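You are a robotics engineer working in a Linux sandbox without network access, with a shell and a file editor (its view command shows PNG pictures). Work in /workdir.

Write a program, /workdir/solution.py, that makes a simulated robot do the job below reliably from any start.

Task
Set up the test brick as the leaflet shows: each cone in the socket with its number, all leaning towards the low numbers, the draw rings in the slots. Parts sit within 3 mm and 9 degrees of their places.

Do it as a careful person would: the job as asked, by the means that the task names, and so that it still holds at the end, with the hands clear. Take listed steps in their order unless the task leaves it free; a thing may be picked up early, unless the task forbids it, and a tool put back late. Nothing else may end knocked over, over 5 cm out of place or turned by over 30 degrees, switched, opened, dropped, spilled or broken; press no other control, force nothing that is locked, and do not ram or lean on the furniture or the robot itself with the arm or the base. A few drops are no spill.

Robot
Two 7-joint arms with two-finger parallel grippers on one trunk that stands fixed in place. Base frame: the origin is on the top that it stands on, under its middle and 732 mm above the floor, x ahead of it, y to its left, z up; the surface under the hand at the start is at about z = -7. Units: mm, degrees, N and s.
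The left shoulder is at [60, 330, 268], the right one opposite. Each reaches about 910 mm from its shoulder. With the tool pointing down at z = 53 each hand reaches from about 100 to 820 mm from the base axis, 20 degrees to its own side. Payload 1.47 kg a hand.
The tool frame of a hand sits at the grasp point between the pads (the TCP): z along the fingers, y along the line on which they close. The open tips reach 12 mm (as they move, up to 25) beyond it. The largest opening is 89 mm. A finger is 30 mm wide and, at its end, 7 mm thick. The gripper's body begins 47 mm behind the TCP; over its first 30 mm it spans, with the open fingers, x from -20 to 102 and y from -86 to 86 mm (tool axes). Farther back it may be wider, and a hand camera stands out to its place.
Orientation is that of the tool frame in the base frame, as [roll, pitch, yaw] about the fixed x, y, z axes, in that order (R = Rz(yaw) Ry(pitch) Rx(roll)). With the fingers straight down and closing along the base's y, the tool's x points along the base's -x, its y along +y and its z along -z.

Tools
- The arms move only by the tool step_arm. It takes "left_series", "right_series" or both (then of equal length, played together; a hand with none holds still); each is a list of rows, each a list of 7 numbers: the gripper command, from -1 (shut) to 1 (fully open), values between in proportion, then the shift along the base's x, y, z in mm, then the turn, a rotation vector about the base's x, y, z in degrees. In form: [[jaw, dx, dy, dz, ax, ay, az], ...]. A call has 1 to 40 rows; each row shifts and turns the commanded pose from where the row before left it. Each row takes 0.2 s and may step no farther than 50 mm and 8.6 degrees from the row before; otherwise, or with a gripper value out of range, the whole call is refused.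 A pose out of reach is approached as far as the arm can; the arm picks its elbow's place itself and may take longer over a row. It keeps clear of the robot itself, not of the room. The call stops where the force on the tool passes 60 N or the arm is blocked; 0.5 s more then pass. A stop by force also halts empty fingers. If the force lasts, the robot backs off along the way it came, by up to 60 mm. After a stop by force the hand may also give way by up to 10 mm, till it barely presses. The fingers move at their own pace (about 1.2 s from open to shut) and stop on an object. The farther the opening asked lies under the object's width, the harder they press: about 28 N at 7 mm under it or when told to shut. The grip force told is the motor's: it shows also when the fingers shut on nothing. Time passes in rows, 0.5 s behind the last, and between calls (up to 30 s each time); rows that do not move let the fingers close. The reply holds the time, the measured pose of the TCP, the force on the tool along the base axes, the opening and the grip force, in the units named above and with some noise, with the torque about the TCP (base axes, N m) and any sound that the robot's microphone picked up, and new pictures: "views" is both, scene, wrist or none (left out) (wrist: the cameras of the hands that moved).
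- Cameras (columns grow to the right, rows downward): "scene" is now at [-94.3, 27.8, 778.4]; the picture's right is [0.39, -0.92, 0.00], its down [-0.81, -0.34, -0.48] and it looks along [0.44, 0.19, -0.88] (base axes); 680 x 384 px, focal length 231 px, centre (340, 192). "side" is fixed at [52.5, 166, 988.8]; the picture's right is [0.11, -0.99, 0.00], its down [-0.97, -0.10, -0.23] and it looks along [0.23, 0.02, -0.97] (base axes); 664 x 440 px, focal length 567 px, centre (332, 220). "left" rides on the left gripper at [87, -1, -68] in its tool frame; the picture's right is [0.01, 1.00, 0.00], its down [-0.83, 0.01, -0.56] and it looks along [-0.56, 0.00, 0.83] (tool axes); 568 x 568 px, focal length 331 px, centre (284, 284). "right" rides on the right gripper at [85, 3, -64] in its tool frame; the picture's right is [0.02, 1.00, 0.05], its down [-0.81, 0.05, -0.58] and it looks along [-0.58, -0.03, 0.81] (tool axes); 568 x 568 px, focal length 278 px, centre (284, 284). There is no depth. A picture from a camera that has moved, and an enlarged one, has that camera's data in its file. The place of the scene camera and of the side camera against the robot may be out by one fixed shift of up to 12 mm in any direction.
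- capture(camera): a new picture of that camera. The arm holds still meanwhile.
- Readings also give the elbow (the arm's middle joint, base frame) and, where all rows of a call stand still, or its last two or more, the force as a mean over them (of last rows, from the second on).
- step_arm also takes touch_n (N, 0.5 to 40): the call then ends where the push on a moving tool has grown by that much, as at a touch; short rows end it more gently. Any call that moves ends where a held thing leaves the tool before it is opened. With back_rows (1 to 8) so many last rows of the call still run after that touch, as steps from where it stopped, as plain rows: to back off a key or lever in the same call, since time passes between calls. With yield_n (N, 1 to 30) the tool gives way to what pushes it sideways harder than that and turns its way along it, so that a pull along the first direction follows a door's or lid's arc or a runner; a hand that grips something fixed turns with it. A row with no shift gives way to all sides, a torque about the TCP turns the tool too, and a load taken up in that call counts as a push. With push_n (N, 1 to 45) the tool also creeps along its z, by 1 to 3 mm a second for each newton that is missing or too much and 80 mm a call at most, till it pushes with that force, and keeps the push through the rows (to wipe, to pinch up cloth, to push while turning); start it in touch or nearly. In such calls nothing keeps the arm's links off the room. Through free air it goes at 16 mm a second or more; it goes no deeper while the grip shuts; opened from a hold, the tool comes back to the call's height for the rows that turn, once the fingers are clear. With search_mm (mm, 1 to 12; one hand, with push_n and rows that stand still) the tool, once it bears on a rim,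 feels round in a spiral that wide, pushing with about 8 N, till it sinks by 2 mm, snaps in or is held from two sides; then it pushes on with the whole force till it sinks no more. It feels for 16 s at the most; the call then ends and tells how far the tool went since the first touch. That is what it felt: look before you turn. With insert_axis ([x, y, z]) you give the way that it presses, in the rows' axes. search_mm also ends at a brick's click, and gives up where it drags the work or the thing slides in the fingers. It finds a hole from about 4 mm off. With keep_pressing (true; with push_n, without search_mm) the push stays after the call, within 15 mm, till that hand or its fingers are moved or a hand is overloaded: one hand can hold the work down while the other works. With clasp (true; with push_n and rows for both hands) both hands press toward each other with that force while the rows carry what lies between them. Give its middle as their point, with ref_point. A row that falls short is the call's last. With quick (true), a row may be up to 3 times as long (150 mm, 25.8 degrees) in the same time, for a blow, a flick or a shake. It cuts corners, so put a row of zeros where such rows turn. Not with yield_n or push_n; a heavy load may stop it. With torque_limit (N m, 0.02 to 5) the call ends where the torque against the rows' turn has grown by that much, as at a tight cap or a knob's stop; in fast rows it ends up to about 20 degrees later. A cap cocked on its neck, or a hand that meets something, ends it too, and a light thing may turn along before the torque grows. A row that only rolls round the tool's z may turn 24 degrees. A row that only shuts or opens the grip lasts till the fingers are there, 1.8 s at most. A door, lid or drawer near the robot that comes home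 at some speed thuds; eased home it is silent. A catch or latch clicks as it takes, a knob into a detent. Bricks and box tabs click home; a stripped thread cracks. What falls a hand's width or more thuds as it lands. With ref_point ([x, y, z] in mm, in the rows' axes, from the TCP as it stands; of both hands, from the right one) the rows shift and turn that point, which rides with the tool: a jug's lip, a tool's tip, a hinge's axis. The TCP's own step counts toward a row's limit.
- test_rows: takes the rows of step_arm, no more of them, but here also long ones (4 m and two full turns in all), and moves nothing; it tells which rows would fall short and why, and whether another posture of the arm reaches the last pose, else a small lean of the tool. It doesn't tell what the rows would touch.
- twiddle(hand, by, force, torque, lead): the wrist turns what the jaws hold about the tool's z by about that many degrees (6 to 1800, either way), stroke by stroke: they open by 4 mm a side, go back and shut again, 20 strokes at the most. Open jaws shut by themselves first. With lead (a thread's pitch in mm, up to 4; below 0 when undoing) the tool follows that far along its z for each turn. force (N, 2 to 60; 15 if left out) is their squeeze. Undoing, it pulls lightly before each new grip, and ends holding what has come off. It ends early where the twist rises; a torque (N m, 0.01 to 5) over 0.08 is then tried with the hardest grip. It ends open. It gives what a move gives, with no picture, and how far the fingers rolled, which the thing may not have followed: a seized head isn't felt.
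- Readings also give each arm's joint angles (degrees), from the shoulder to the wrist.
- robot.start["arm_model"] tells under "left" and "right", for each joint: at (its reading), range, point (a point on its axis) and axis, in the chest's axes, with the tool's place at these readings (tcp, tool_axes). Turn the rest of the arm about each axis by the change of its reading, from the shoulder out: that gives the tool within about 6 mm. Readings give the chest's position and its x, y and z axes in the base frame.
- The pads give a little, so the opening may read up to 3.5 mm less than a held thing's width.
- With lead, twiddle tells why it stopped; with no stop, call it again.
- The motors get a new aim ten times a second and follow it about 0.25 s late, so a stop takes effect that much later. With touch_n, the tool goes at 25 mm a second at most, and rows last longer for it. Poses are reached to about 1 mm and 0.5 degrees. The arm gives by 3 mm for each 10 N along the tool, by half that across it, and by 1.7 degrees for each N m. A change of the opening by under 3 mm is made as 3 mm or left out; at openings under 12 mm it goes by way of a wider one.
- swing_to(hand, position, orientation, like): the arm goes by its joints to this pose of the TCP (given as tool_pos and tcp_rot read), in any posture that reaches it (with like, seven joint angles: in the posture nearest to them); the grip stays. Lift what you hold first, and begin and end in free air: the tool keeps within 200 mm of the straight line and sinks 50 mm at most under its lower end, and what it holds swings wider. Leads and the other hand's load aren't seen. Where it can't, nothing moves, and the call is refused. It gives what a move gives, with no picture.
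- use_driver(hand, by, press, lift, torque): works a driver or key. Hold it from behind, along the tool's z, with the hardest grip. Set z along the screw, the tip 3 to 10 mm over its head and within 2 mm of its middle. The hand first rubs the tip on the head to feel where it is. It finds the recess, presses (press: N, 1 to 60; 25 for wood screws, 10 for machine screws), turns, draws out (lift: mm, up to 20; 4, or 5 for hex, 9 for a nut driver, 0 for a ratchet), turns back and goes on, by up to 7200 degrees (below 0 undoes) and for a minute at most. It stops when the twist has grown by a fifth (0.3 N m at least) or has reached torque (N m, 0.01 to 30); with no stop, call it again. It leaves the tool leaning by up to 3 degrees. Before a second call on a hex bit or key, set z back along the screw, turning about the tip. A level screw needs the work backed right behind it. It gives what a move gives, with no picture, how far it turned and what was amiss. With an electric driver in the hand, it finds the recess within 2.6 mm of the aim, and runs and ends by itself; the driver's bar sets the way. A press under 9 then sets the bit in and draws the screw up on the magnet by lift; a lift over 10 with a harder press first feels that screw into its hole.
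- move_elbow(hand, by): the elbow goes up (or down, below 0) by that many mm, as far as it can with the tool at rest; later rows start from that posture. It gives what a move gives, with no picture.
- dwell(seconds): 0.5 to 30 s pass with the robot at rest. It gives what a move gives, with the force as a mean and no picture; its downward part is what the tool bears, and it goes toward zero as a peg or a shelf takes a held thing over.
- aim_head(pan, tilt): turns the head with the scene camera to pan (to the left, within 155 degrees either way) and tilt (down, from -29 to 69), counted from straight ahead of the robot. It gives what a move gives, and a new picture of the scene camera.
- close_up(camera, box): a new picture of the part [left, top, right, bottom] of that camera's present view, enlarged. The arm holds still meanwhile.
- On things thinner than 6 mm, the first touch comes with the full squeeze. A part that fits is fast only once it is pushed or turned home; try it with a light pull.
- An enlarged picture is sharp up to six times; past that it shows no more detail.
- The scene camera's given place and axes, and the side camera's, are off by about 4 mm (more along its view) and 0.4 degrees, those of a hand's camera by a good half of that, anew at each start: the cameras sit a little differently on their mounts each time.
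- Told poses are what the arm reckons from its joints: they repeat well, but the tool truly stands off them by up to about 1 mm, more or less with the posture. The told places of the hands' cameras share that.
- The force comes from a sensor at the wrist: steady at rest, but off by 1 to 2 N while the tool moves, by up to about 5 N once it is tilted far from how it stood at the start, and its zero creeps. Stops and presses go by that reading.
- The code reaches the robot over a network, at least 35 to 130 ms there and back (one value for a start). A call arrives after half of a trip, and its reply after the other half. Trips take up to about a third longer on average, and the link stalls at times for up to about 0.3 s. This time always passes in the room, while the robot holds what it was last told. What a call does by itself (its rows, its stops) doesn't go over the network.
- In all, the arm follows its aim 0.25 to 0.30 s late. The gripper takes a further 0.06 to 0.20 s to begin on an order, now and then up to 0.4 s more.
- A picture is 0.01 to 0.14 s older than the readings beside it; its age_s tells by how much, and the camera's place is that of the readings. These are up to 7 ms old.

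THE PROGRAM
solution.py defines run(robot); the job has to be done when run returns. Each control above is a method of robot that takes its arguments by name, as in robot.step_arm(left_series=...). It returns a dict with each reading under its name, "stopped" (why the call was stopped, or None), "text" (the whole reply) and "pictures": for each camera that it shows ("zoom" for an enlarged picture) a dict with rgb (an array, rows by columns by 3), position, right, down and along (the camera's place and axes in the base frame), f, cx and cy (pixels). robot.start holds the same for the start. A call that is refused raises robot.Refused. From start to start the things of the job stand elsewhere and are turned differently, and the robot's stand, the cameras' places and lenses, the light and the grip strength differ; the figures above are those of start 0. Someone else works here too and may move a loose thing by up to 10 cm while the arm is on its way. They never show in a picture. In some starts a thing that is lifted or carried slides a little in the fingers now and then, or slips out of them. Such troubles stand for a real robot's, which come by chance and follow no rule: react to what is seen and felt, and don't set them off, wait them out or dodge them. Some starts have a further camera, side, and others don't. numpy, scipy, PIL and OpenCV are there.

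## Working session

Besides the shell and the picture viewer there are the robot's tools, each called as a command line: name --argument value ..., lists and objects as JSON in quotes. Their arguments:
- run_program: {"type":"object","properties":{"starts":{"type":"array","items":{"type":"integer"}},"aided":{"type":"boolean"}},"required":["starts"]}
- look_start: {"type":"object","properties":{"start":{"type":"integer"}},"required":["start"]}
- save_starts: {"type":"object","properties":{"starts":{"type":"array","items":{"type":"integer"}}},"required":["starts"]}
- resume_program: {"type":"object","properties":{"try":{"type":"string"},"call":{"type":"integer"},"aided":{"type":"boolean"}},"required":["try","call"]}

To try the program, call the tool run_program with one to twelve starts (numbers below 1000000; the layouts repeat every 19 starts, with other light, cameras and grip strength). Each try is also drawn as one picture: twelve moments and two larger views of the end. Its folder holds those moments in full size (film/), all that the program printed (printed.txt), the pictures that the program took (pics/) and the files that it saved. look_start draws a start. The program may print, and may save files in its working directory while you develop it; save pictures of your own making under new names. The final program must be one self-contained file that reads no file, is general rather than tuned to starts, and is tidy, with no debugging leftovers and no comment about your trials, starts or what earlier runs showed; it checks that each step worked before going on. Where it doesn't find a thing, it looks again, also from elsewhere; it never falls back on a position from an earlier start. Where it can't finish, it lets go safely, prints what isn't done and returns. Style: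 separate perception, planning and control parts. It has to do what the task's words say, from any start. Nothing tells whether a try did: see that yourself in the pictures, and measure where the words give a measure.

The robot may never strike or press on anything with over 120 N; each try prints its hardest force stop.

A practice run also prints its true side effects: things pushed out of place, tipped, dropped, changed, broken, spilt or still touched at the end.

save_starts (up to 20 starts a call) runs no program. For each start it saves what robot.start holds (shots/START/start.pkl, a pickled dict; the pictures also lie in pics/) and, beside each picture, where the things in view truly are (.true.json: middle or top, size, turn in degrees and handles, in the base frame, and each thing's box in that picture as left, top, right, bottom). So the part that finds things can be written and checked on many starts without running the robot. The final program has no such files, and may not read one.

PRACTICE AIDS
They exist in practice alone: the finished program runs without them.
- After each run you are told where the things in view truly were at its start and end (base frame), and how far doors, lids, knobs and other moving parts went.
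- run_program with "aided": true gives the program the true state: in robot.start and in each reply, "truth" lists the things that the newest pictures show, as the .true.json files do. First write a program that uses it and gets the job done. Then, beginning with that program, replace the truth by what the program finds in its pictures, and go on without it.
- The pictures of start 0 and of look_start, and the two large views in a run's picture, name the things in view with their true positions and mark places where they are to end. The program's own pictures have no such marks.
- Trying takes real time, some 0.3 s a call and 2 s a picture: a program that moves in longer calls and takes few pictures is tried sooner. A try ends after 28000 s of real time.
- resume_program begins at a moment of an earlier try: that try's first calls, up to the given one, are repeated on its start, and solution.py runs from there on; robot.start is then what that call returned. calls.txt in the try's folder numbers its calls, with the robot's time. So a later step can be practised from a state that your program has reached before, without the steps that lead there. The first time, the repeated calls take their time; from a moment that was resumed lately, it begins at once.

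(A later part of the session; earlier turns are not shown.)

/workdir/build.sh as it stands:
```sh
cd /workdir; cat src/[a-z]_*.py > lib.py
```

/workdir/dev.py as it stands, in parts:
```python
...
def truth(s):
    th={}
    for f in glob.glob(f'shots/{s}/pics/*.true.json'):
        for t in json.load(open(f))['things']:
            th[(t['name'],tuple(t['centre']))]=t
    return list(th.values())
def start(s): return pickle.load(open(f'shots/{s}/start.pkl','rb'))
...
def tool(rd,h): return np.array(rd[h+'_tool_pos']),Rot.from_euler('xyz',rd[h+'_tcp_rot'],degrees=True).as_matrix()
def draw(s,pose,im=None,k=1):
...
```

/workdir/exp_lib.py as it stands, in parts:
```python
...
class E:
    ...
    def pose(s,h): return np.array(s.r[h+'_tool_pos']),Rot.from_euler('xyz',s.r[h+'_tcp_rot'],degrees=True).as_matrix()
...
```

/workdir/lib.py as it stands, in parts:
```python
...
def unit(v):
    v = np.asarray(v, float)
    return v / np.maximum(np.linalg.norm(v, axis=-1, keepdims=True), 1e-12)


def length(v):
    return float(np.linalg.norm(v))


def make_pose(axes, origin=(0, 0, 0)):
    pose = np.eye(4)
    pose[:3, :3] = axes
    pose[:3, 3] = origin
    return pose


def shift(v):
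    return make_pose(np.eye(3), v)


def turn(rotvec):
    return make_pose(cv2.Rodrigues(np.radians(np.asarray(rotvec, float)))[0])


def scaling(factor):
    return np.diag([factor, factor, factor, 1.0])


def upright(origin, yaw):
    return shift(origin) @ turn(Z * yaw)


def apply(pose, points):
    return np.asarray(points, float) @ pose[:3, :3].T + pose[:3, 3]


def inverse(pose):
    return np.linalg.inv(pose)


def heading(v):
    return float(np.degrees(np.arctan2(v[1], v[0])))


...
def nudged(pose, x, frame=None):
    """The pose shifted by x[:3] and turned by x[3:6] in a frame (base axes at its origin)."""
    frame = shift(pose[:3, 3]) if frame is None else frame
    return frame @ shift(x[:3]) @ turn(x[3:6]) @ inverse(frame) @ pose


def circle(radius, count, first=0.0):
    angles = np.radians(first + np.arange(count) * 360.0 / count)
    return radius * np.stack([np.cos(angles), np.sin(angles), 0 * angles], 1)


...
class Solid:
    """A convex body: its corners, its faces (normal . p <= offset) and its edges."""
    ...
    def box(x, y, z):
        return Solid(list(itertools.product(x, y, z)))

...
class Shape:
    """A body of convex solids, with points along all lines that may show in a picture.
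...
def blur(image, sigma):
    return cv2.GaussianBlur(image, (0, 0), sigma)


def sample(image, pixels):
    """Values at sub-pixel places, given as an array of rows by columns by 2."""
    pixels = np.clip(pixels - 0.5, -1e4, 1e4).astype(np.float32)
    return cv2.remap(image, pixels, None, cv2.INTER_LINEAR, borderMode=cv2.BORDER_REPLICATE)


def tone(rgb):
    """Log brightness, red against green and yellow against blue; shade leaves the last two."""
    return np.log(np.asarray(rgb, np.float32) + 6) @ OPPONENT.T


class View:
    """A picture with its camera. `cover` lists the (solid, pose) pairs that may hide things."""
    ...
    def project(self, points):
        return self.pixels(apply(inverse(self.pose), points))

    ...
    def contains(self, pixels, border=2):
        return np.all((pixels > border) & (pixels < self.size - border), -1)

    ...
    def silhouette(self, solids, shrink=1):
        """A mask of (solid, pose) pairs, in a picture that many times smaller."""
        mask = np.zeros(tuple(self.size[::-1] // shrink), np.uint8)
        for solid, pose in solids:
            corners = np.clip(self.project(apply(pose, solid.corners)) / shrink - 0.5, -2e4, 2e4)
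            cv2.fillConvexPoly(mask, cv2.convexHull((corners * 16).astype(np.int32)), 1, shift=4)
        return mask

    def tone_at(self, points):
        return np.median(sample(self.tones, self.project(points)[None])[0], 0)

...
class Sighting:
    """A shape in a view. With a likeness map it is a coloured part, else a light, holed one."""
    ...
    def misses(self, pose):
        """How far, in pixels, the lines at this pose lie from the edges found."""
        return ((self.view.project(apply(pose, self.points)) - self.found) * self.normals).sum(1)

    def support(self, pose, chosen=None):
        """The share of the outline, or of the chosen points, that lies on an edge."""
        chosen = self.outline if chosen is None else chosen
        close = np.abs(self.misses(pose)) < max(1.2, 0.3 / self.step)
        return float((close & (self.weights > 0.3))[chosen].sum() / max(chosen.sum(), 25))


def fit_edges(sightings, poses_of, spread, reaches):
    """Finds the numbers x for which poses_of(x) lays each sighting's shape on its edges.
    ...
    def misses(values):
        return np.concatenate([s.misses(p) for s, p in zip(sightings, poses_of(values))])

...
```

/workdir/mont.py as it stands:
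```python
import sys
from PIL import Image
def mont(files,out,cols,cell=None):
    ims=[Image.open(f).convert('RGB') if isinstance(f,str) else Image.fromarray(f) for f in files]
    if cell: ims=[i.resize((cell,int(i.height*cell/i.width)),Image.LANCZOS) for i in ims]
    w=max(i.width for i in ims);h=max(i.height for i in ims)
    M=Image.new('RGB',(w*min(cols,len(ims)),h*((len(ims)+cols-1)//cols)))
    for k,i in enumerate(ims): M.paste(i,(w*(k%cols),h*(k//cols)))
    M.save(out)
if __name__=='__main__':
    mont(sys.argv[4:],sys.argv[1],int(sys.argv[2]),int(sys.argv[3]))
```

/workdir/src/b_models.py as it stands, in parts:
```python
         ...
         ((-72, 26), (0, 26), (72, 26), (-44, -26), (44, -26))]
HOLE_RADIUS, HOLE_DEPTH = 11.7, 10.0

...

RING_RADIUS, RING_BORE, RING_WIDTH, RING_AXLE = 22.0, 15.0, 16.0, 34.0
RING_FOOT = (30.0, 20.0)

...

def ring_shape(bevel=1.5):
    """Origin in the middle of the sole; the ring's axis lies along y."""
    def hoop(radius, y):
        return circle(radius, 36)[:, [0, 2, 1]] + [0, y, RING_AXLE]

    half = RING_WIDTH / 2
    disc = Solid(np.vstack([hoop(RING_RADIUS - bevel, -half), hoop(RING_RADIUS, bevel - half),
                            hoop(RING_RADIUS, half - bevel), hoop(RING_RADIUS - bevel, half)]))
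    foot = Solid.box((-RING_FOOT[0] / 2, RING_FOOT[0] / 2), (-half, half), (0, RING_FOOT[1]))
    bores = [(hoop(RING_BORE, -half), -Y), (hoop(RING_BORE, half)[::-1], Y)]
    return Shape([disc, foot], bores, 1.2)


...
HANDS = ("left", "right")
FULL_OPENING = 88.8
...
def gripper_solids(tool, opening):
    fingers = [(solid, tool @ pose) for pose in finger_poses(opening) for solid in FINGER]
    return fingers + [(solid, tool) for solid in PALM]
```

View /workdir/v/m.png

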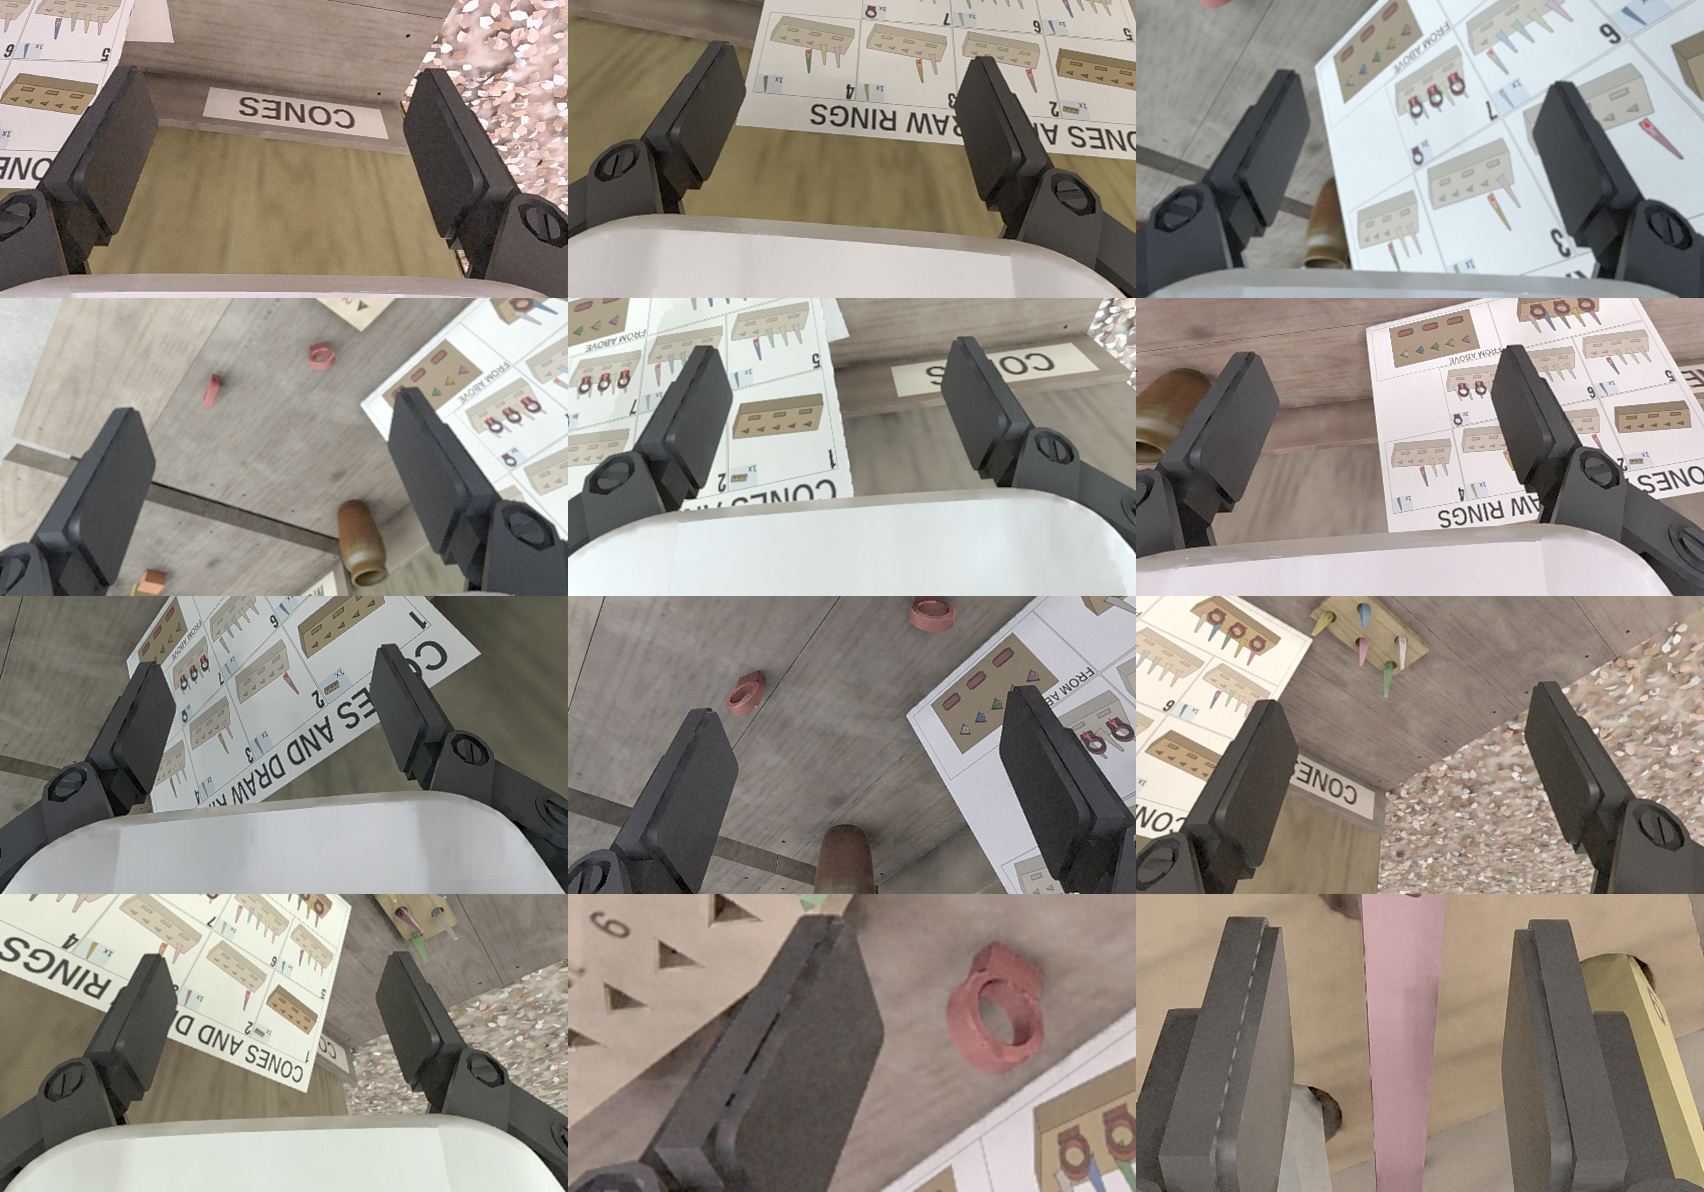

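```bash
cd /workdir; sed -i 's/22.0, 15.0, 16.0, 34.0/22.0, 15.0, 16.0, 33.8/; s/RING_FOOT = (30.0, 20.0)/RING_FOOT = (30.0, 18.0)/; s/bevel=1.5/bevel=2.0/; s/HOLE_RADIUS, HOLE_DEPTH = 11.7,/HOLE_RADIUS, HOLE_DEPTH = 11.75,/' src/b_models.py; sh build.sh; cat > t6.py <<'EOF'
from dev import *
import lib
from lib import *
def plate(half,y,z0,z1,r):
    arc=circle(r,16)[:5,:2]
    return Solid([(s*(half-r+a),yy,z1-r+b) for a,b in arc for s in(1,-1) for yy in y]+[(s*half,yy,z0) for s in(1,-1) for yy in y])
def mk(q):
    w,tip,h1,d1,r1,h2,t1,t2,r2,h3,t3,d3,r3=q
    so=[]
    for s in(1,-1):
        so+=[plate(h1,(s*w,s*(w+t1)),tip-34,tip-d1,r1),plate(h2,(s*(w+t1),s*(w+t2)),tip-34,tip,r2),plate(h3,(s*(w+t2),s*(w+t3)),tip-34,tip-d3,r3)]
    sh=Shape(so,spacing=1.0);k=sh.points[:,2]>tip-28
    for a in('points','along','face_a','face_b','out','on_rim','sharp'): setattr(sh,a,getattr(sh,a)[k])
    sh.sharp[:]=False
    return sh
q=np.array([44.4,12,15,1,3,16,2,7,4,9,13.5,9,8.])
items=[];sh=mk(q)
for s in range(20):
    d=start(s)
    for h in HANDS:
        P,R=tool(d,h);T=make_pose(R,P);v=View(d['pictures'][h])
        c=v.tone_at(apply(T,[[x,y,z] for x in(-5,5) for y in(-45,45) for z in(-5,-15)]))
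        like=np.clip(1-(v.tones[...,0]-c[0])/.7,0,1)
        g=Sighting(v,sh,like);f=lambda x:[T@shift(x)]
        x,e=fit_edges([g],f,[3,3,3],[7,5,3,2,1,.7]);items.append([g,T,x])
def cost(q,show=False):
    sh=mk(q);c=0;xs=[]
    for it in items[::1 if show else 2]:
        s,T,x0=it;s.shape=sh;f=lambda x:[T@shift(x0+x)]
        x,e=fit_edges([s],f,[3,3,3],[.7]);m=s.misses(f(x)[0]);c+=(s.weights*np.minimum(abs(m),1.5))[s.outline].sum()/s.weights[s.outline].sum();xs.append(np.r_[x0+x,s.support(f(x)[0])])
        if show: it[2]=x0+x
    if show: xs=np.array(xs);print('mean',xs.mean(0),'sd',xs.std(0),'min sup',xs[:,3].min(),'start0 left',xs[0],e)
    return c
cost(q,True);c=cost(q)
for st in (.5,.25,.15):
    for k in range(2,13):
        for sg in(1,-1):
            while True:
                q2=q.copy();q2[k]+=sg*st;c2=cost(q2)
                if c2<c:q,c=q2,c2
                else:break
    print(q,c);cost(q,True);c=cost(q)
C,sc,b=pickle.load(open('cal0.pkl','rb'));g,T,x=items[0]
M=inverse(T)@g.view.pose@inverse(C)@inverse(g.view.pose)@T;print('brick cal',M[:3,3])
print(np.array([inverse(g.view.pose)[:3,:3]@T[:3,:3]@x for g,T,x in items]).T)
EOF
time python3 t6.py
```

```text
mean [-0.02 -0.59 -0.66  0.83] sd [1.69 1.52 2.58 0.08] min sup 0.545 start0 left [-0.1  -1.9  -2.43  0.76] [0.14 0.07 0.15]
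[44.4 12.  14.   1.5  1.5 16.   2.   7.   4.   8.5 13.5  6.5  8.5] 5.615123489961073
mean [-0.24 -0.61 -0.26  0.94] sd [1.67 1.54 2.58 0.07] min sup 0.6847290640394089 start0 left [-0.23 -2.   -2.1   0.94] [0.11 0.06 0.14]
[44.4  12.   14.25  1.5   2.   16.    2.    7.    4.25  8.5  13.5   6.5   8.25] 4.872046832475107
mean [-0.19 -0.61 -0.24  0.94] sd [1.67 1.54 2.57 0.08] min sup 0.7 start0 left [-0.19 -2.02 -2.07  0.94] [0.1  0.06 0.14]
[44.4  12.   14.25  1.5   2.15 16.    2.    7.    4.25  8.5  13.5   6.65  8.1 ] 4.769809666051198
mean [-0.19 -0.61 -0.22  0.94] sd [1.67 1.54 2.57 0.08] min sup 0.705 start0 left [-0.18 -2.02 -2.05  0.94] [0.1  0.06 0.14]
brick cal [ 0.11 -2.41  0.19]
[[-2.02 -0.74 -0.04 -3.28 -2.5  -0.38  0.41 -3.58  0.85 -0.34  1.56 -1.22  0.56  0.24 -1.17 -2.92 -0.28 -1.55  0.27 -1.15  1.46  1.04  1.74 -2.73  0.75 -3.28 -1.46
  -2.8  -0.06  1.66  0.73 -0.45 -1.62  1.92 -1.15 -0.24 -0.66  1.44 -1.25 -1.7 ]
 [ 1.29 -0.31  1.16  1.32 -0.36 -1.74  0.28  1.16  0.97  0.02 -1.19  0.95 -0.78  0.22  0.57  3.06 -1.58  0.64  1.07  1.01  0.57 -1.4   2.43  0.69  0.47 -0.05  2.01
   0.04  2.09 -0.53 -0.27 -0.91 -0.27 -1.14 -1.94  1.27  0.94 -1.08  0.68  0.5 ]
 [-1.6   1.14 -0.53  3.65 -2.15  3.25 -1.39  5.93 -4.79 -1.67 -2.32 -0.12 -0.46  2.39 -0.92 -5.04  0.03 -2.01 -0.26  0.7   5.81  4.18 -0.91  0.76  6.17 -3.09 -1.61
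   1.76 -0.71 -1.72  1.23 -1.47 -4.03  2.48 -1.05  2.87 -5.93  0.45  0.54 -2.74]]
real	0m7.536s
user	0m7.075s
sys	0m0.529s
```

```bash
cd /workdir; cat >> src/b_models.py <<'EOF'


def open_fingers_shape():
    """The ends of the fully open fingers, as a hand camera sees them."""
    tip, inner = 12.0, FULL_OPENING / 2

    def plate(half, sides, short, radius):
        outline = [(half - radius + x, tip - short - radius + z)
                   for x, z in circle(radius, 16)[:5, :2]] + [(half, tip - 34)]
        return Solid([(sign * x, y, z) for x, z in outline for sign in (1, -1) for y in sides])

    layers = ((14.25, (0, 2), 1.5, 2.1), (16, (2, 7), 0, 4.25), (8.5, (7, 13.5), 6.6, 8.1))
    return Shape([plate(half, sign * (inner + np.array(sides)), short, radius)
                  for sign in (1, -1) for half, sides, short, radius in layers])


OPEN_FINGERS = open_fingers_shape()
KNUCKLES = Solid.box((-17, 17), (-90, 90), (-60, -17))

# The leaflet is a board that leans back towards +y, on a prop.
SHEET = np.array([[-205, -94, 0], [205, -94, 0], [205, 88, 259], [-205, 88, 259]], float)
LEAFLET = Shape([Solid(np.vstack([SHEET, SHEET + [0, 1.6, -1.2]]))], spacing=8.0)
LEAFLET_STAND = Solid(np.vstack([SHEET, [[-205, 100, 0], [205, 100, 0]]]))
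MAST = Solid(np.vstack([circle(48, 12) - 20 * Z, circle(48, 12) + 760 * Z]))


class ArmModel:
    """Kinematics of one arm, from the joint axes that the robot tells."""

    def __init__(self, told, chest):
        self.home = np.array(told["at"])
        self.low, self.high = np.array(told["range"]).T
        self.points = apply(chest, told["point"])
        self.axes = unit(np.array(told["axis"]) @ chest[:3, :3].T)
        axes = Rotation.from_matrix(np.array(told["tool_axes"]).T).as_matrix()
        self.tool = chest @ make_pose(axes, told["tcp"])
        self.shoulder = self.points[0]
        self.cross = np.cross(np.eye(3), self.axes[:, None])

    def forward(self, joints):
        """The tool's pose, and a point on each joint's axis with its direction."""
        angles = np.radians(joints - self.home)[:, None, None]
        moves = np.tile(np.eye(4), (7, 1, 1))
        moves[:, :3, :3] += (np.sin(angles) * self.cross
                             + (1 - np.cos(angles)) * self.cross @ self.cross)
        moves[:, :3, 3] = self.points - np.einsum("nij,nj->ni", moves[:, :3, :3], self.points)
        for k in range(1, 7):
            moves[k] = moves[k - 1] @ moves[k]
        points = np.einsum("nij,nj->ni", moves[:, :3, :3], self.points) + moves[:, :3, 3]
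        return moves[6] @ self.tool, points, np.einsum("nij,nj->ni", moves[:, :3, :3], self.axes)

    def reach(self, joints, goal, rounds=8):
        """Joint angles near the given ones that bring the tool to the goal, or None."""
        joints = np.array(joints, float)
        middle, half = (self.high + self.low) / 2, (self.high - self.low) / 2
        for _ in range(rounds):
            tool, points, axes = self.forward(joints)
            spin = cv2.Rodrigues(goal[:3, :3] @ tool[:3, :3].T)[0][:, 0]
            miss = np.concatenate([(goal[:3, 3] - tool[:3, 3]) / 300, spin])
            if length(miss) < 0.004:
                return joints
            slopes = np.vstack([np.cross(axes, tool[:3, 3] - points).T / 300, axes.T])
            ease = np.ones(7)
            for _ in range(2):
                damped = (slopes * ease) @ slopes.T + 2e-4 * np.eye(6)
                step = np.degrees(ease * (slopes.T @ np.linalg.solve(damped, miss)))
                room = half - (joints - middle) * np.sign(step)
                ease = np.clip((room - 2) / 15, 0.002, 1)
            step *= min(1, 25 / np.abs(step).max())
            joints = np.clip(joints + step, self.low + 2, self.high - 2)
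        return None

    def spheres(self, joints):
        """Centres and radii of spheres that cover the arm, from its foot to the wrist."""
        tool, points, axes = self.forward(joints)
        crook = points[4] + axes[4] * ((points[3] - points[4]) @ axes[4])
        chain = [self.shoulder * [1, 1, 0], self.shoulder, points[3], crook, points[4],
                 apply(tool, [0, 0, -265]), apply(tool, [0, 0, -165])]
        links = zip(chain, chain[1:], (5, 5, 1, 7, 2, 3), (68, 72, 62, 55, 48, 42))
        rows = [(*(a + (b - a) * (k + 1) / count), radius)
                for a, b, count, radius in links for k in range(count)]
        return np.array(rows)[:, :3], np.array(rows)[:, 3]
EOF
cat > src/d_finding.py <<'EOF'


# ======================================================================================
# Perception: finding the things
# ======================================================================================

TABLE_GUESS = -5.0


def arm_cover(centres, radii):
    """Boxes round an arm's spheres, wide enough to hide all that the arm hides."""
    return [(CUBE, shift(c) @ scaling(1.1 * r)) for c, r in zip(centres, radii)]


CUBE = Solid.box((-1, 1), (-1, 1), (-1, 1))


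def level_grid(frame, half_x, half_y, step):
    """Points of a frame's x-y plane, as rows (along y) by columns (along x) by 3."""
    x, y = np.meshgrid(*(np.arange(-round(h / step), round(h / step) + 1) * step
                         for h in (half_x, half_y)))
    return apply(frame, np.stack([x, y, 0 * x], -1))


def rectify(view, image, points):
    """An image's values at a grid of points, and whether each point is in plain sight."""
    pixels = view.project(points)
    free = sample(1.0 - view.silhouette(view.cover).astype(np.float32), pixels) > 0.5
    return sample(image, pixels), free & view.contains(pixels, 1)


def find_leaflet(view):
    """The scaled pose of the leaflet, a large light board that faces the robot, or None."""
    free = 1.0 - view.silhouette(view.cover).astype(np.float32)
    light = view.tones[..., 0]
    light = np.clip(light - np.median(light[free > 0]), -0.2, 0.9)
    light -= 2.0 * blur(np.abs(light - blur(light, 2)), 4)
    layers = np.dstack([blur(light, 2.5), free]).astype(np.float32)
    steps = np.linspace(0.06, 0.94, 7)[:, None]
    edges = list(zip(SHEET, np.roll(SHEET, -1, 0)))
    border = np.vstack([a + steps * (b - a) for a, b in edges])
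    outward = np.repeat([unit((a + b) / 2 - SHEET.mean(0)) for a, b in edges], len(steps), 0)
    probes = np.vstack([border - 16 * outward, border + 16 * outward])
    places = level_grid(shift([600, 0, TABLE_GUESS]), 300, 600, 15).reshape(-1, 3)
    guesses = []
    for yaw, size in itertools.product(range(-180, 12, 4), (0.96, 1.03, 1.1)):
        pose = turn(Z * yaw) @ scaling(size)
        inner, outer = np.split(
            sample(layers, view.project(places[:, None] + apply(pose, probes))), 2, 1)
        score = ((inner[..., 0] - outer[..., 0]) * inner[..., 1] * outer[..., 1]).mean(1)
        guesses.append((score.max(), shift(places[score.argmax()]) @ pose))
    fits = []
    for _, guess in sorted(guesses, key=lambda g: -g[0])[:5]:
        def poses(x):
            return [nudged(guess, x) @ scaling(1 + x[6])]

        sighting = Sighting(view, LEAFLET)
        x, _ = fit_edges([sighting], poses, [30, 30, 2, 0, 0, 8, 0.06], [25, 18, 12, 8, 6])
        fits.append((sighting.support(poses(x)[0]), poses(x)[0]))
    support, pose = max(fits, key=lambda f: f[0])
    return pose if support > 0.6 else None


def find_bench(view, leaflet):
    """A frame under the leaflet whose x runs along the planks, and so along the back wall."""
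    frame = upright(leaflet[:3, 3], heading(leaflet[:3, 0]))
    points = level_grid(frame @ shift([0, -330, 0]), 480, 300, 2.0)
    light, free = rectify(view, tone(view.rgb)[..., 0], points)
    bare = free & (np.abs(blur(light, 2) - np.median(light[free])) < 0.35)
    grain = (blur(light, 0.8) - blur(light, 2.5)) * cv2.erode(np.uint8(bare), np.ones((9, 9)))

    def streakiness(yaw):
        across = (points @ (frame @ turn(Z * yaw))[:3, 1] / 3).ravel()
        return (np.bincount((across - across.min()).astype(int), grain.ravel()) ** 2).sum()

    return frame @ turn(Z * max(np.arange(-35, 35, 0.5), key=streakiness))
EOF
sh build.sh; cat > t7.py <<'EOF'
from dev import *
from lib import *
import time,sys
def cover(d,M):
    c=[(MAST,np.eye(4))]
    for h in HANDS:
        P,R=tool(d,h);c+=arm_cover(*M[h].spheres(np.array(d[h+'_joint angles'])))+gripper_solids(make_pose(R,P),d[h+'_opening'])
    return c
for s in map(int,sys.argv[1:]):
    d=start(s);M={h:ArmModel(d['arm_model'][h],shift([0,0,268])) for h in HANDS}
    v=View(d['pictures']['scene'],cover=cover(d,M)[1:]);t=time.time()
    P=find_leaflet(v);L=[t for t in truth(s) if t['name']=='leaflet'][0]
    if P is None: print(s,'none');continue
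    b=find_bench(v,P)
    print(s,P[:2,3]-L['centre'][:2],round(heading(P[:3,0])-L['yaw'],1),round(length(P[:3,0])*410-L['size'][0]),round(heading(b[:3,0]),1),round(time.time()-t,1))
EOF
python3 t7.py $(seq 0 19)
```

```text
0 [ 2.81 10.63] -0.4 17 -100.4 1.8
1 [ 3.84 -1.6 ] -1.4 -12 -30.9 1.7
2 [5.93 5.72] 0.2 2 -140.3 1.6
3 [10.42 -5.15] 0.6 7 -137.9 1.8
4 [-35.23  15.13] -0.1 -60 -34.6 1.5
5 [ -5.87 -25.15] 0.3 -31 -86.2 1.8
6 [-4.72 -6.29] -0.9 6 -32.4 1.5
7 [ -5.64 -15.04] 0.7 -34 -86.3 1.8
8 [-26.83  11.35] 0.5 -34 -82.0 1.5
9 none
10 [10.7  17.36] -0.6 -26 -88.1 1.5
11 [-17.33 -31.12] 0.9 -61 -89.6 1.7
12 [-3.03 -6.2 ] -7.8 -18 -38.8 1.5
13 [ 9.15 -2.47] -0.4 3 -9.9 1.7
14 [15.62  1.68] -0.4 21 -131.9 1.4
15 [ 3.63 -6.31] -0.5 4 -30.5 1.7
16 [-4.76 -6.4 ] 0.5 -1 -139.5 1.4
17 [ 1.95 -3.51] -0.1 -3 -15.1 1.8
18 [11.08 12.35] -0.0 5 -124.5 1.6
19 [-16.77 -15.64] 0.0 -31 -100.0 1.8
```

```bash
cd /workdir; python3 - <<'EOF'
s=open('src/d_finding.py').read()
s=s.replace('''    light = view.tones[..., 0]
    light = np.clip(light - np.median(light[free > 0]), -0.2, 0.9)
    light -= 2.0 * blur(np.abs(light - blur(light, 2)), 4)
    layers = np.dstack([blur(light, 2.5), free]).astype(np.float32)
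''','''    light = cv2.morphologyEx(view.tones[..., 0], cv2.MORPH_CLOSE, np.ones((7, 7)))
    table, seen = rectify(view, light, level_grid(shift([250, 0, TABLE_GUESS]), 150, 250, 10))
    paper = np.clip((light - np.median(table[seen]) - 0.3) / 0.45, 0, 1)
    layers = np.dstack([blur(paper, 2.5), free])
''').replace("Sighting(view, LEAFLET)","Sighting(view, LEAFLET, paper)")
open('src/d_finding.py','w').write(s)
EOF
sh build.sh; python3 t7.py $(seq 0 19)
```

```text
0 [ -9.68 -13.26] -0.3 -32 -100.3 1.8
1 [1.41 0.3 ] -1.0 -16 -30.5 1.7
2 [3.87 5.5 ] 0.3 -2 -140.2 1.6
3 [10.25 -5.28] 0.6 7 -137.9 1.9
4 [-35.22  15.13] -0.1 -60 -34.6 1.6
5 [ -5.87 -25.15] 0.3 -31 -86.2 1.7
6 [-4.75 -6.3 ] -0.9 6 -32.4 1.5
7 [ -5.24 -14.68] 0.5 -33 -86.5 1.8
8 [-26.47  10.  ] 0.4 -34 -82.1 1.6
9 [-12.2   -5.88] 0.5 -7 -133.0 1.8
10 [10.62 17.21] -0.7 -26 -87.7 1.5
11 [-12.24 -16.5 ] 1.1 -33 -89.4 1.8
12 [-15.25 -11.12] -5.2 -14 -38.7 1.6
13 [ 9.81 -2.4 ] -0.4 4 -9.9 1.8
14 [ 1.1  -5.92] -0.3 -9 -131.8 1.6
15 [ 3.09 -6.21] -0.5 3 -30.5 1.8
16 [-4.91 -6.45] 0.5 -1 -139.5 1.6
17 [ 1.27 -3.4 ] -0.1 -4 -15.1 1.8
18 [10.83 12.29] -0.0 5 -124.5 1.6
19 [-16.75 -15.72] -0.1 -31 -100.1 1.5
```

save_starts --starts '[20,21,22,23,24,25,26,27,28,29,30,31,32,33,34,35,36,37]'

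```text
shots/20: start.pkl, pics/000_scene.true.json, pics/000_right.true.json, pics/000_left.true.json, pics/000_side.true.json
shots/21: start.pkl, pics/000_scene.true.json, pics/000_right.true.json, pics/000_left.true.json, pics/000_side.true.json
shots/22: start.pkl, pics/000_scene.true.json, pics/000_right.true.json, pics/000_left.true.json, pics/000_side.true.json
shots/23: start.pkl, pics/000_scene.true.json, pics/000_right.true.json, pics/000_left.true.json, pics/000_side.true.json
shots/24: start.pkl, pics/000_scene.true.json, pics/000_right.true.json, pics/000_left.true.json, pics/000_side.true.json
shots/25: start.pkl, pics/000_scene.true.json, pics/000_right.true.json, pics/000_left.true.json, pics/000_side.true.json
shots/26: start.pkl, pics/000_scene.true.json, pics/000_right.true.json, pics/000_left.true.json, pics/000_side.true.json
shots/27: start.pkl, pics/000_scene.true.json, pics/000_right.true.json, pics/000_left.true.json, pics/000_side.true.json
shots/28: start.pkl, pics/000_scene.true.json, pics/000_right.true.json, pics/000_left.true.json, pics/000_side.true.json
shots/29: start.pkl, pics/000_scene.true.json, pics/000_right.true.json, pics/000_left.true.json, pics/000_side.true.json
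shots/30: start.pkl, pics/000_scene.true.json, pics/000_right.true.json, pics/000_left.true.json, pics/000_side.true.json
shots/31: start.pkl, pics/000_scene.true.json, pics/000_right.true.json, pics/000_left.true.json, pics/000_side.true.json
shots/32: start.pkl, pics/000_scene.true.json, pics/000_right.true.json, pics/000_left.true.json, pics/000_side.true.json
shots/33: start.pkl, pics/000_scene.true.json, pics/000_right.true.json, pics/000_left.true.json, pics/000_side.true.json
shots/34: start.pkl, pics/000_scene.true.json, pics/000_right.true.json, pics/000_left.true.json, pics/000_side.true.json
shots/35: start.pkl, pics/000_scene.true.json, pics/000_right.true.json, pics/000_left.true.json, pics/000_side.true.json
shots/36: start.pkl, pics/000_scene.true.json, pics/000_right.true.json, pics/000_left.true.json, pics/000_side.true.json
shots/37: start.pkl, pics/000_scene.true.json, pics/000_right.true.json, pics/000_left.true.json, pics/000_side.true.json
```

```bash
cd /workdir; python3 t7.py $(seq 20 37)
```

```text
20 [10.16  2.33] -0.5 15 -30.0 1.8
21 [ 5.35 -0.51] -0.0 1 -141.0 1.9
22 [ 3.21 11.44] 1.7 -1 -137.8 1.6
23 [ 8.7  -1.24] -0.1 7 -34.6 1.9
24 [ 9.25 -3.89] 0.5 8 -86.0 1.6
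25 [ 1.79 -0.48] -0.3 7 -32.3 1.9
26 none
27 [ 12.22 -24.88] 0.5 -26 -82.0 1.9
28 [-12.     1.65] 0.0 -8 -134.0 1.6
29 [-2.68 -2.86] -0.2 6 -88.2 1.8
30 [ 0.76 -3.54] 0.3 -6 -90.7 1.6
31 none
32 [ 9.17 -2.4 ] -0.9 4 -9.9 1.8
33 [-10.37   9.7 ] 0.4 -10 -131.1 1.8
34 [  3.81 -11.55] -0.4 -4 -30.4 1.7
35 [5.94 1.08] -0.2 8 -140.2 1.7
36 [-6.76 -1.51] -0.3 -20 -15.3 1.8
37 [-12.33   1.31] 0.3 -26 -124.2 1.7
```

```bash
cd /workdir; cat > t8.py <<'EOF'
from dev import *
from lib import *
import lib,sys
A=sys.argv[1:];sys.argv=sys.argv[:1]
from t7 import cover
ims=[];fe=lib.fit_edges;rec=[]
def spy(S,f,*a):
    x,e=fe(S,f,*a);rec.append((S[0].support(f(x)[0]),S[0],f(x)[0]));return x,e
lib.fit_edges=spy
for s in map(int,A):
    d=start(s);M={h:ArmModel(d['arm_model'][h],shift([0,0,268])) for h in HANDS}
    v=View(d['pictures']['scene'],cover=cover(d,M)[1:]);rec.clear()
    P=find_leaflet(v);su,S,P=max(rec,key=lambda r:r[0]);print(s,[round(r[0],2) for r in rec])
    L=[t for t in truth(s) if t['name']=='leaflet'][0]
    im=v.rgb.astype(np.uint8);im[v.silhouette(v.cover)>0,2]=255;im=draw(S,P,im,2)
    T=upright([*L['centre'][:2],L['foot_top_z'][0]],L['yaw'])@scaling(L['size'][0]/410)
    q=v.project(apply(T,SHEET))*2;cv2.polylines(im,[q.astype(np.int32)],True,(255,0,0))
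    c=int(np.clip(q[:,0].mean(),250,1100));ims.append(im[:460,c-250:c+250])
mont(ims,'v/m.png',4)
EOF
python3 t8.py 0 4 7 12 26 31 19 37
```

```text
0 [0.99, 0.99, 0.99, 0.77, 1.0]
4 [1.0, 1.0, 1.0, 1.0, 1.0]
7 [1.0, 1.0, 1.0, 0.84, 0.84]
12 [0.71, 0.71, 0.7, 0.66, 0.57]
26 [0.0, 0.0, 0.0, 0.0, 0.0]
31 [0.55, 0.54, 0.41, 0.51, 0.57]
19 [1.0, 1.0, 1.0, 1.0, 0.79]
37 [1.0, 1.0, 1.0, 0.97, 0.97]
```

View /workdir/v/m.png

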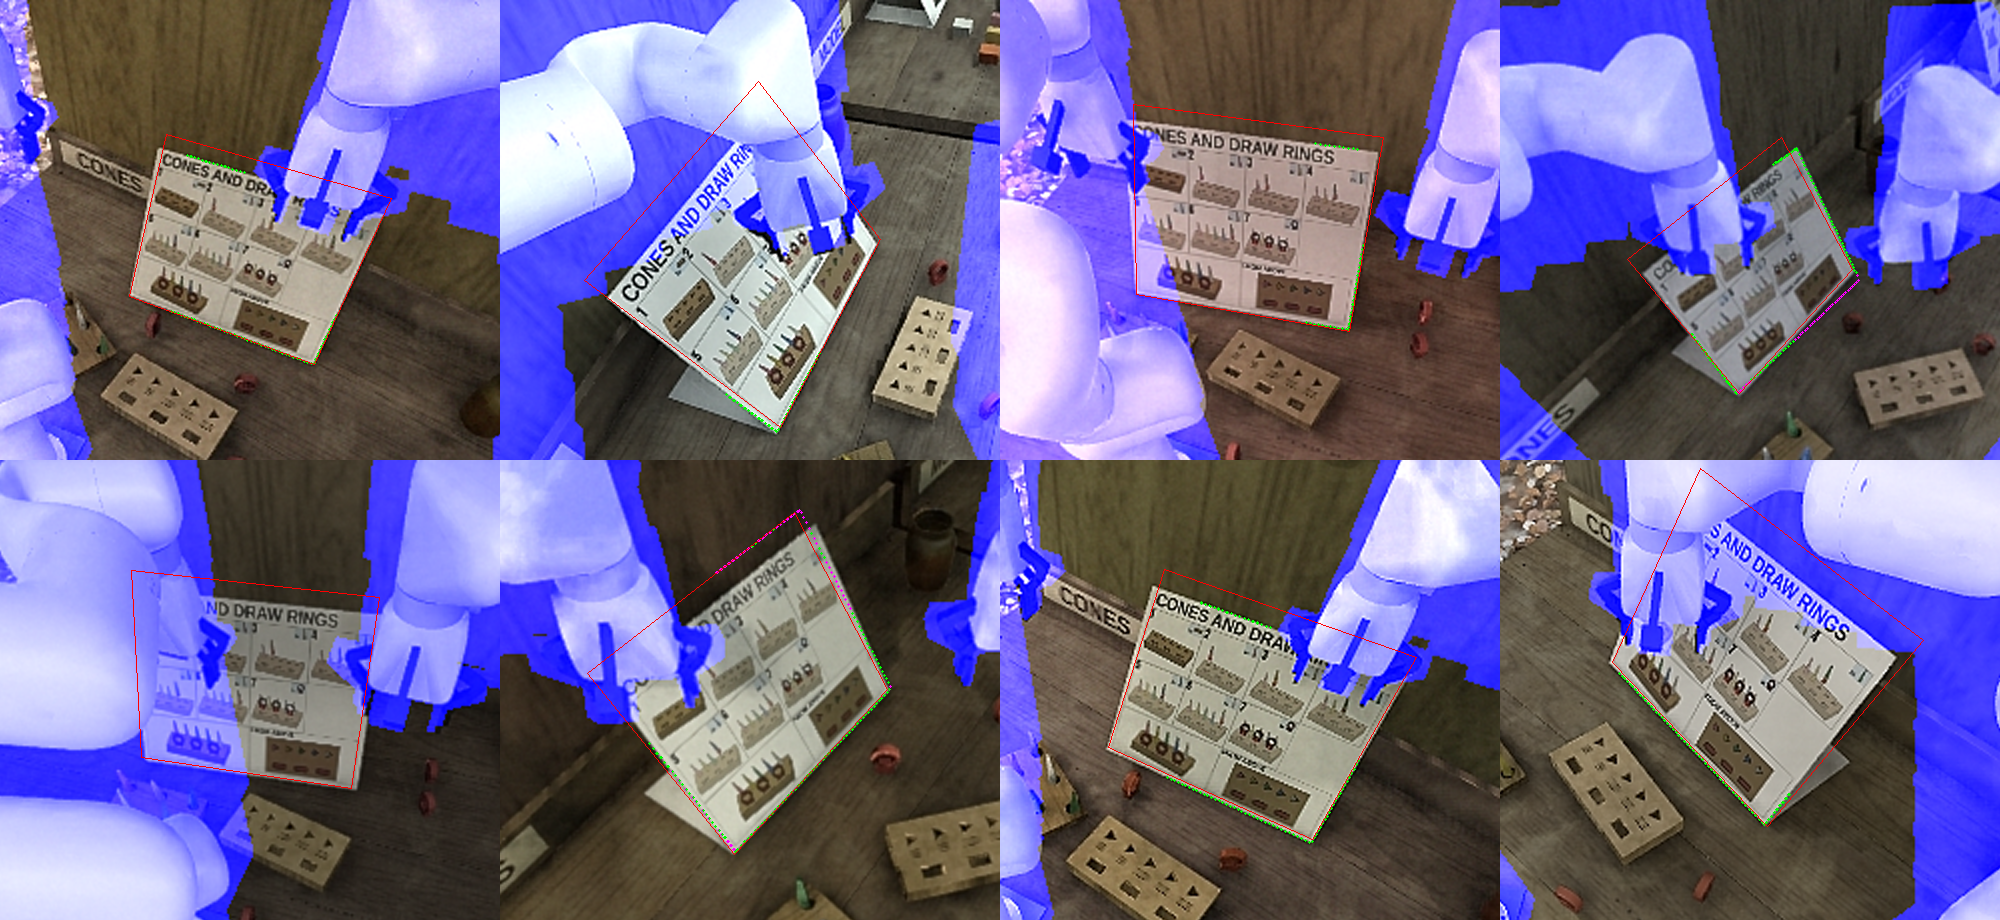

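```bash
cd /workdir; python3 - <<'EOF'
s=open('src/b_models.py').read()
s=s.replace("205, 88, 259]","205, 55, 259]")
s=s.replace('''        links = zip(chain, chain[1:], (5, 5, 1, 7, 2, 3), (68, 72, 62, 55, 48, 42))
        rows = [(*(a + (b - a) * (k + 1) / count), radius)
                for a, b, count, radius in links for k in range(count)]
''','''        links = list(zip(chain, chain[1:], (5, 6, 2, 8, 2, 3), (58, 54, 52, 48, 44, 41)))
        links += [(points[1], points[1] + 70 * axes[1], 1, 56),
                  (points[1] + 70 * axes[1], (points[1] + points[2]) / 2 + 40 * axes[1], 2, 54),
                  (points[3], points[3] - 65 * axes[3], 1, 52),
                  (points[3] - 65 * axes[3], crook + 0.3 * (points[4] - crook) - 40 * axes[3], 2, 50),
                  (points[5], points[5] + 55 * axes[5], 1, 42)]
        rows = [(*(a + (b - a) * (k + 1) / count), radius)
                for a, b, count, radius in links for k in range(count)]
''')
s=s.replace("MAST =","BALL = Solid(unit([p for p in itertools.product((-1, 0, 1), repeat=3) if any(p)]))\nMAST =")
open('src/b_models.py','w').write(s)
s=open('src/d_finding.py').read()
s=s.replace('''    """Boxes round an arm's spheres, wide enough to hide all that the arm hides."""
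    return [(CUBE, shift(c) @ scaling(1.1 * r)) for c, r in zip(centres, radii)]


CUBE = Solid.box((-1, 1), (-1, 1), (-1, 1))
''','''    """An arm's spheres as solids, wide enough to hide all that the arm hides."""
    return [(BALL, shift(c) @ scaling(1.1 * r)) for c, r in zip(centres, radii)]
''')
open('src/d_finding.py','w').write(s)
EOF
sed -i 's/c=int(np.clip.*/ims.append(cv2.resize(im,(660,373),interpolation=cv2.INTER_AREA))/; s/m.png.,4/m.png'"'"',3/; s/cover(d,M)\[1:\]/cover(d,M)/' t8.py; sh build.sh; python3 t8.py 0 4 7 12 26 16
```

```text
0 [1.0, 1.0, 1.0, 1.0, 1.0]
4 [0.16, 0.08, 0.16, 0.08, 0.0]
7 [0.86, 0.86, 0.88, 0.61, 0.6]
12 [0.37, 0.37, 0.37, 0.35, 0.34]
26 [0.2, 0.24, 0.24, 0.24, 0.2]
16 [0.23, 0.12, 0.12, 0.19, 0.11]
```

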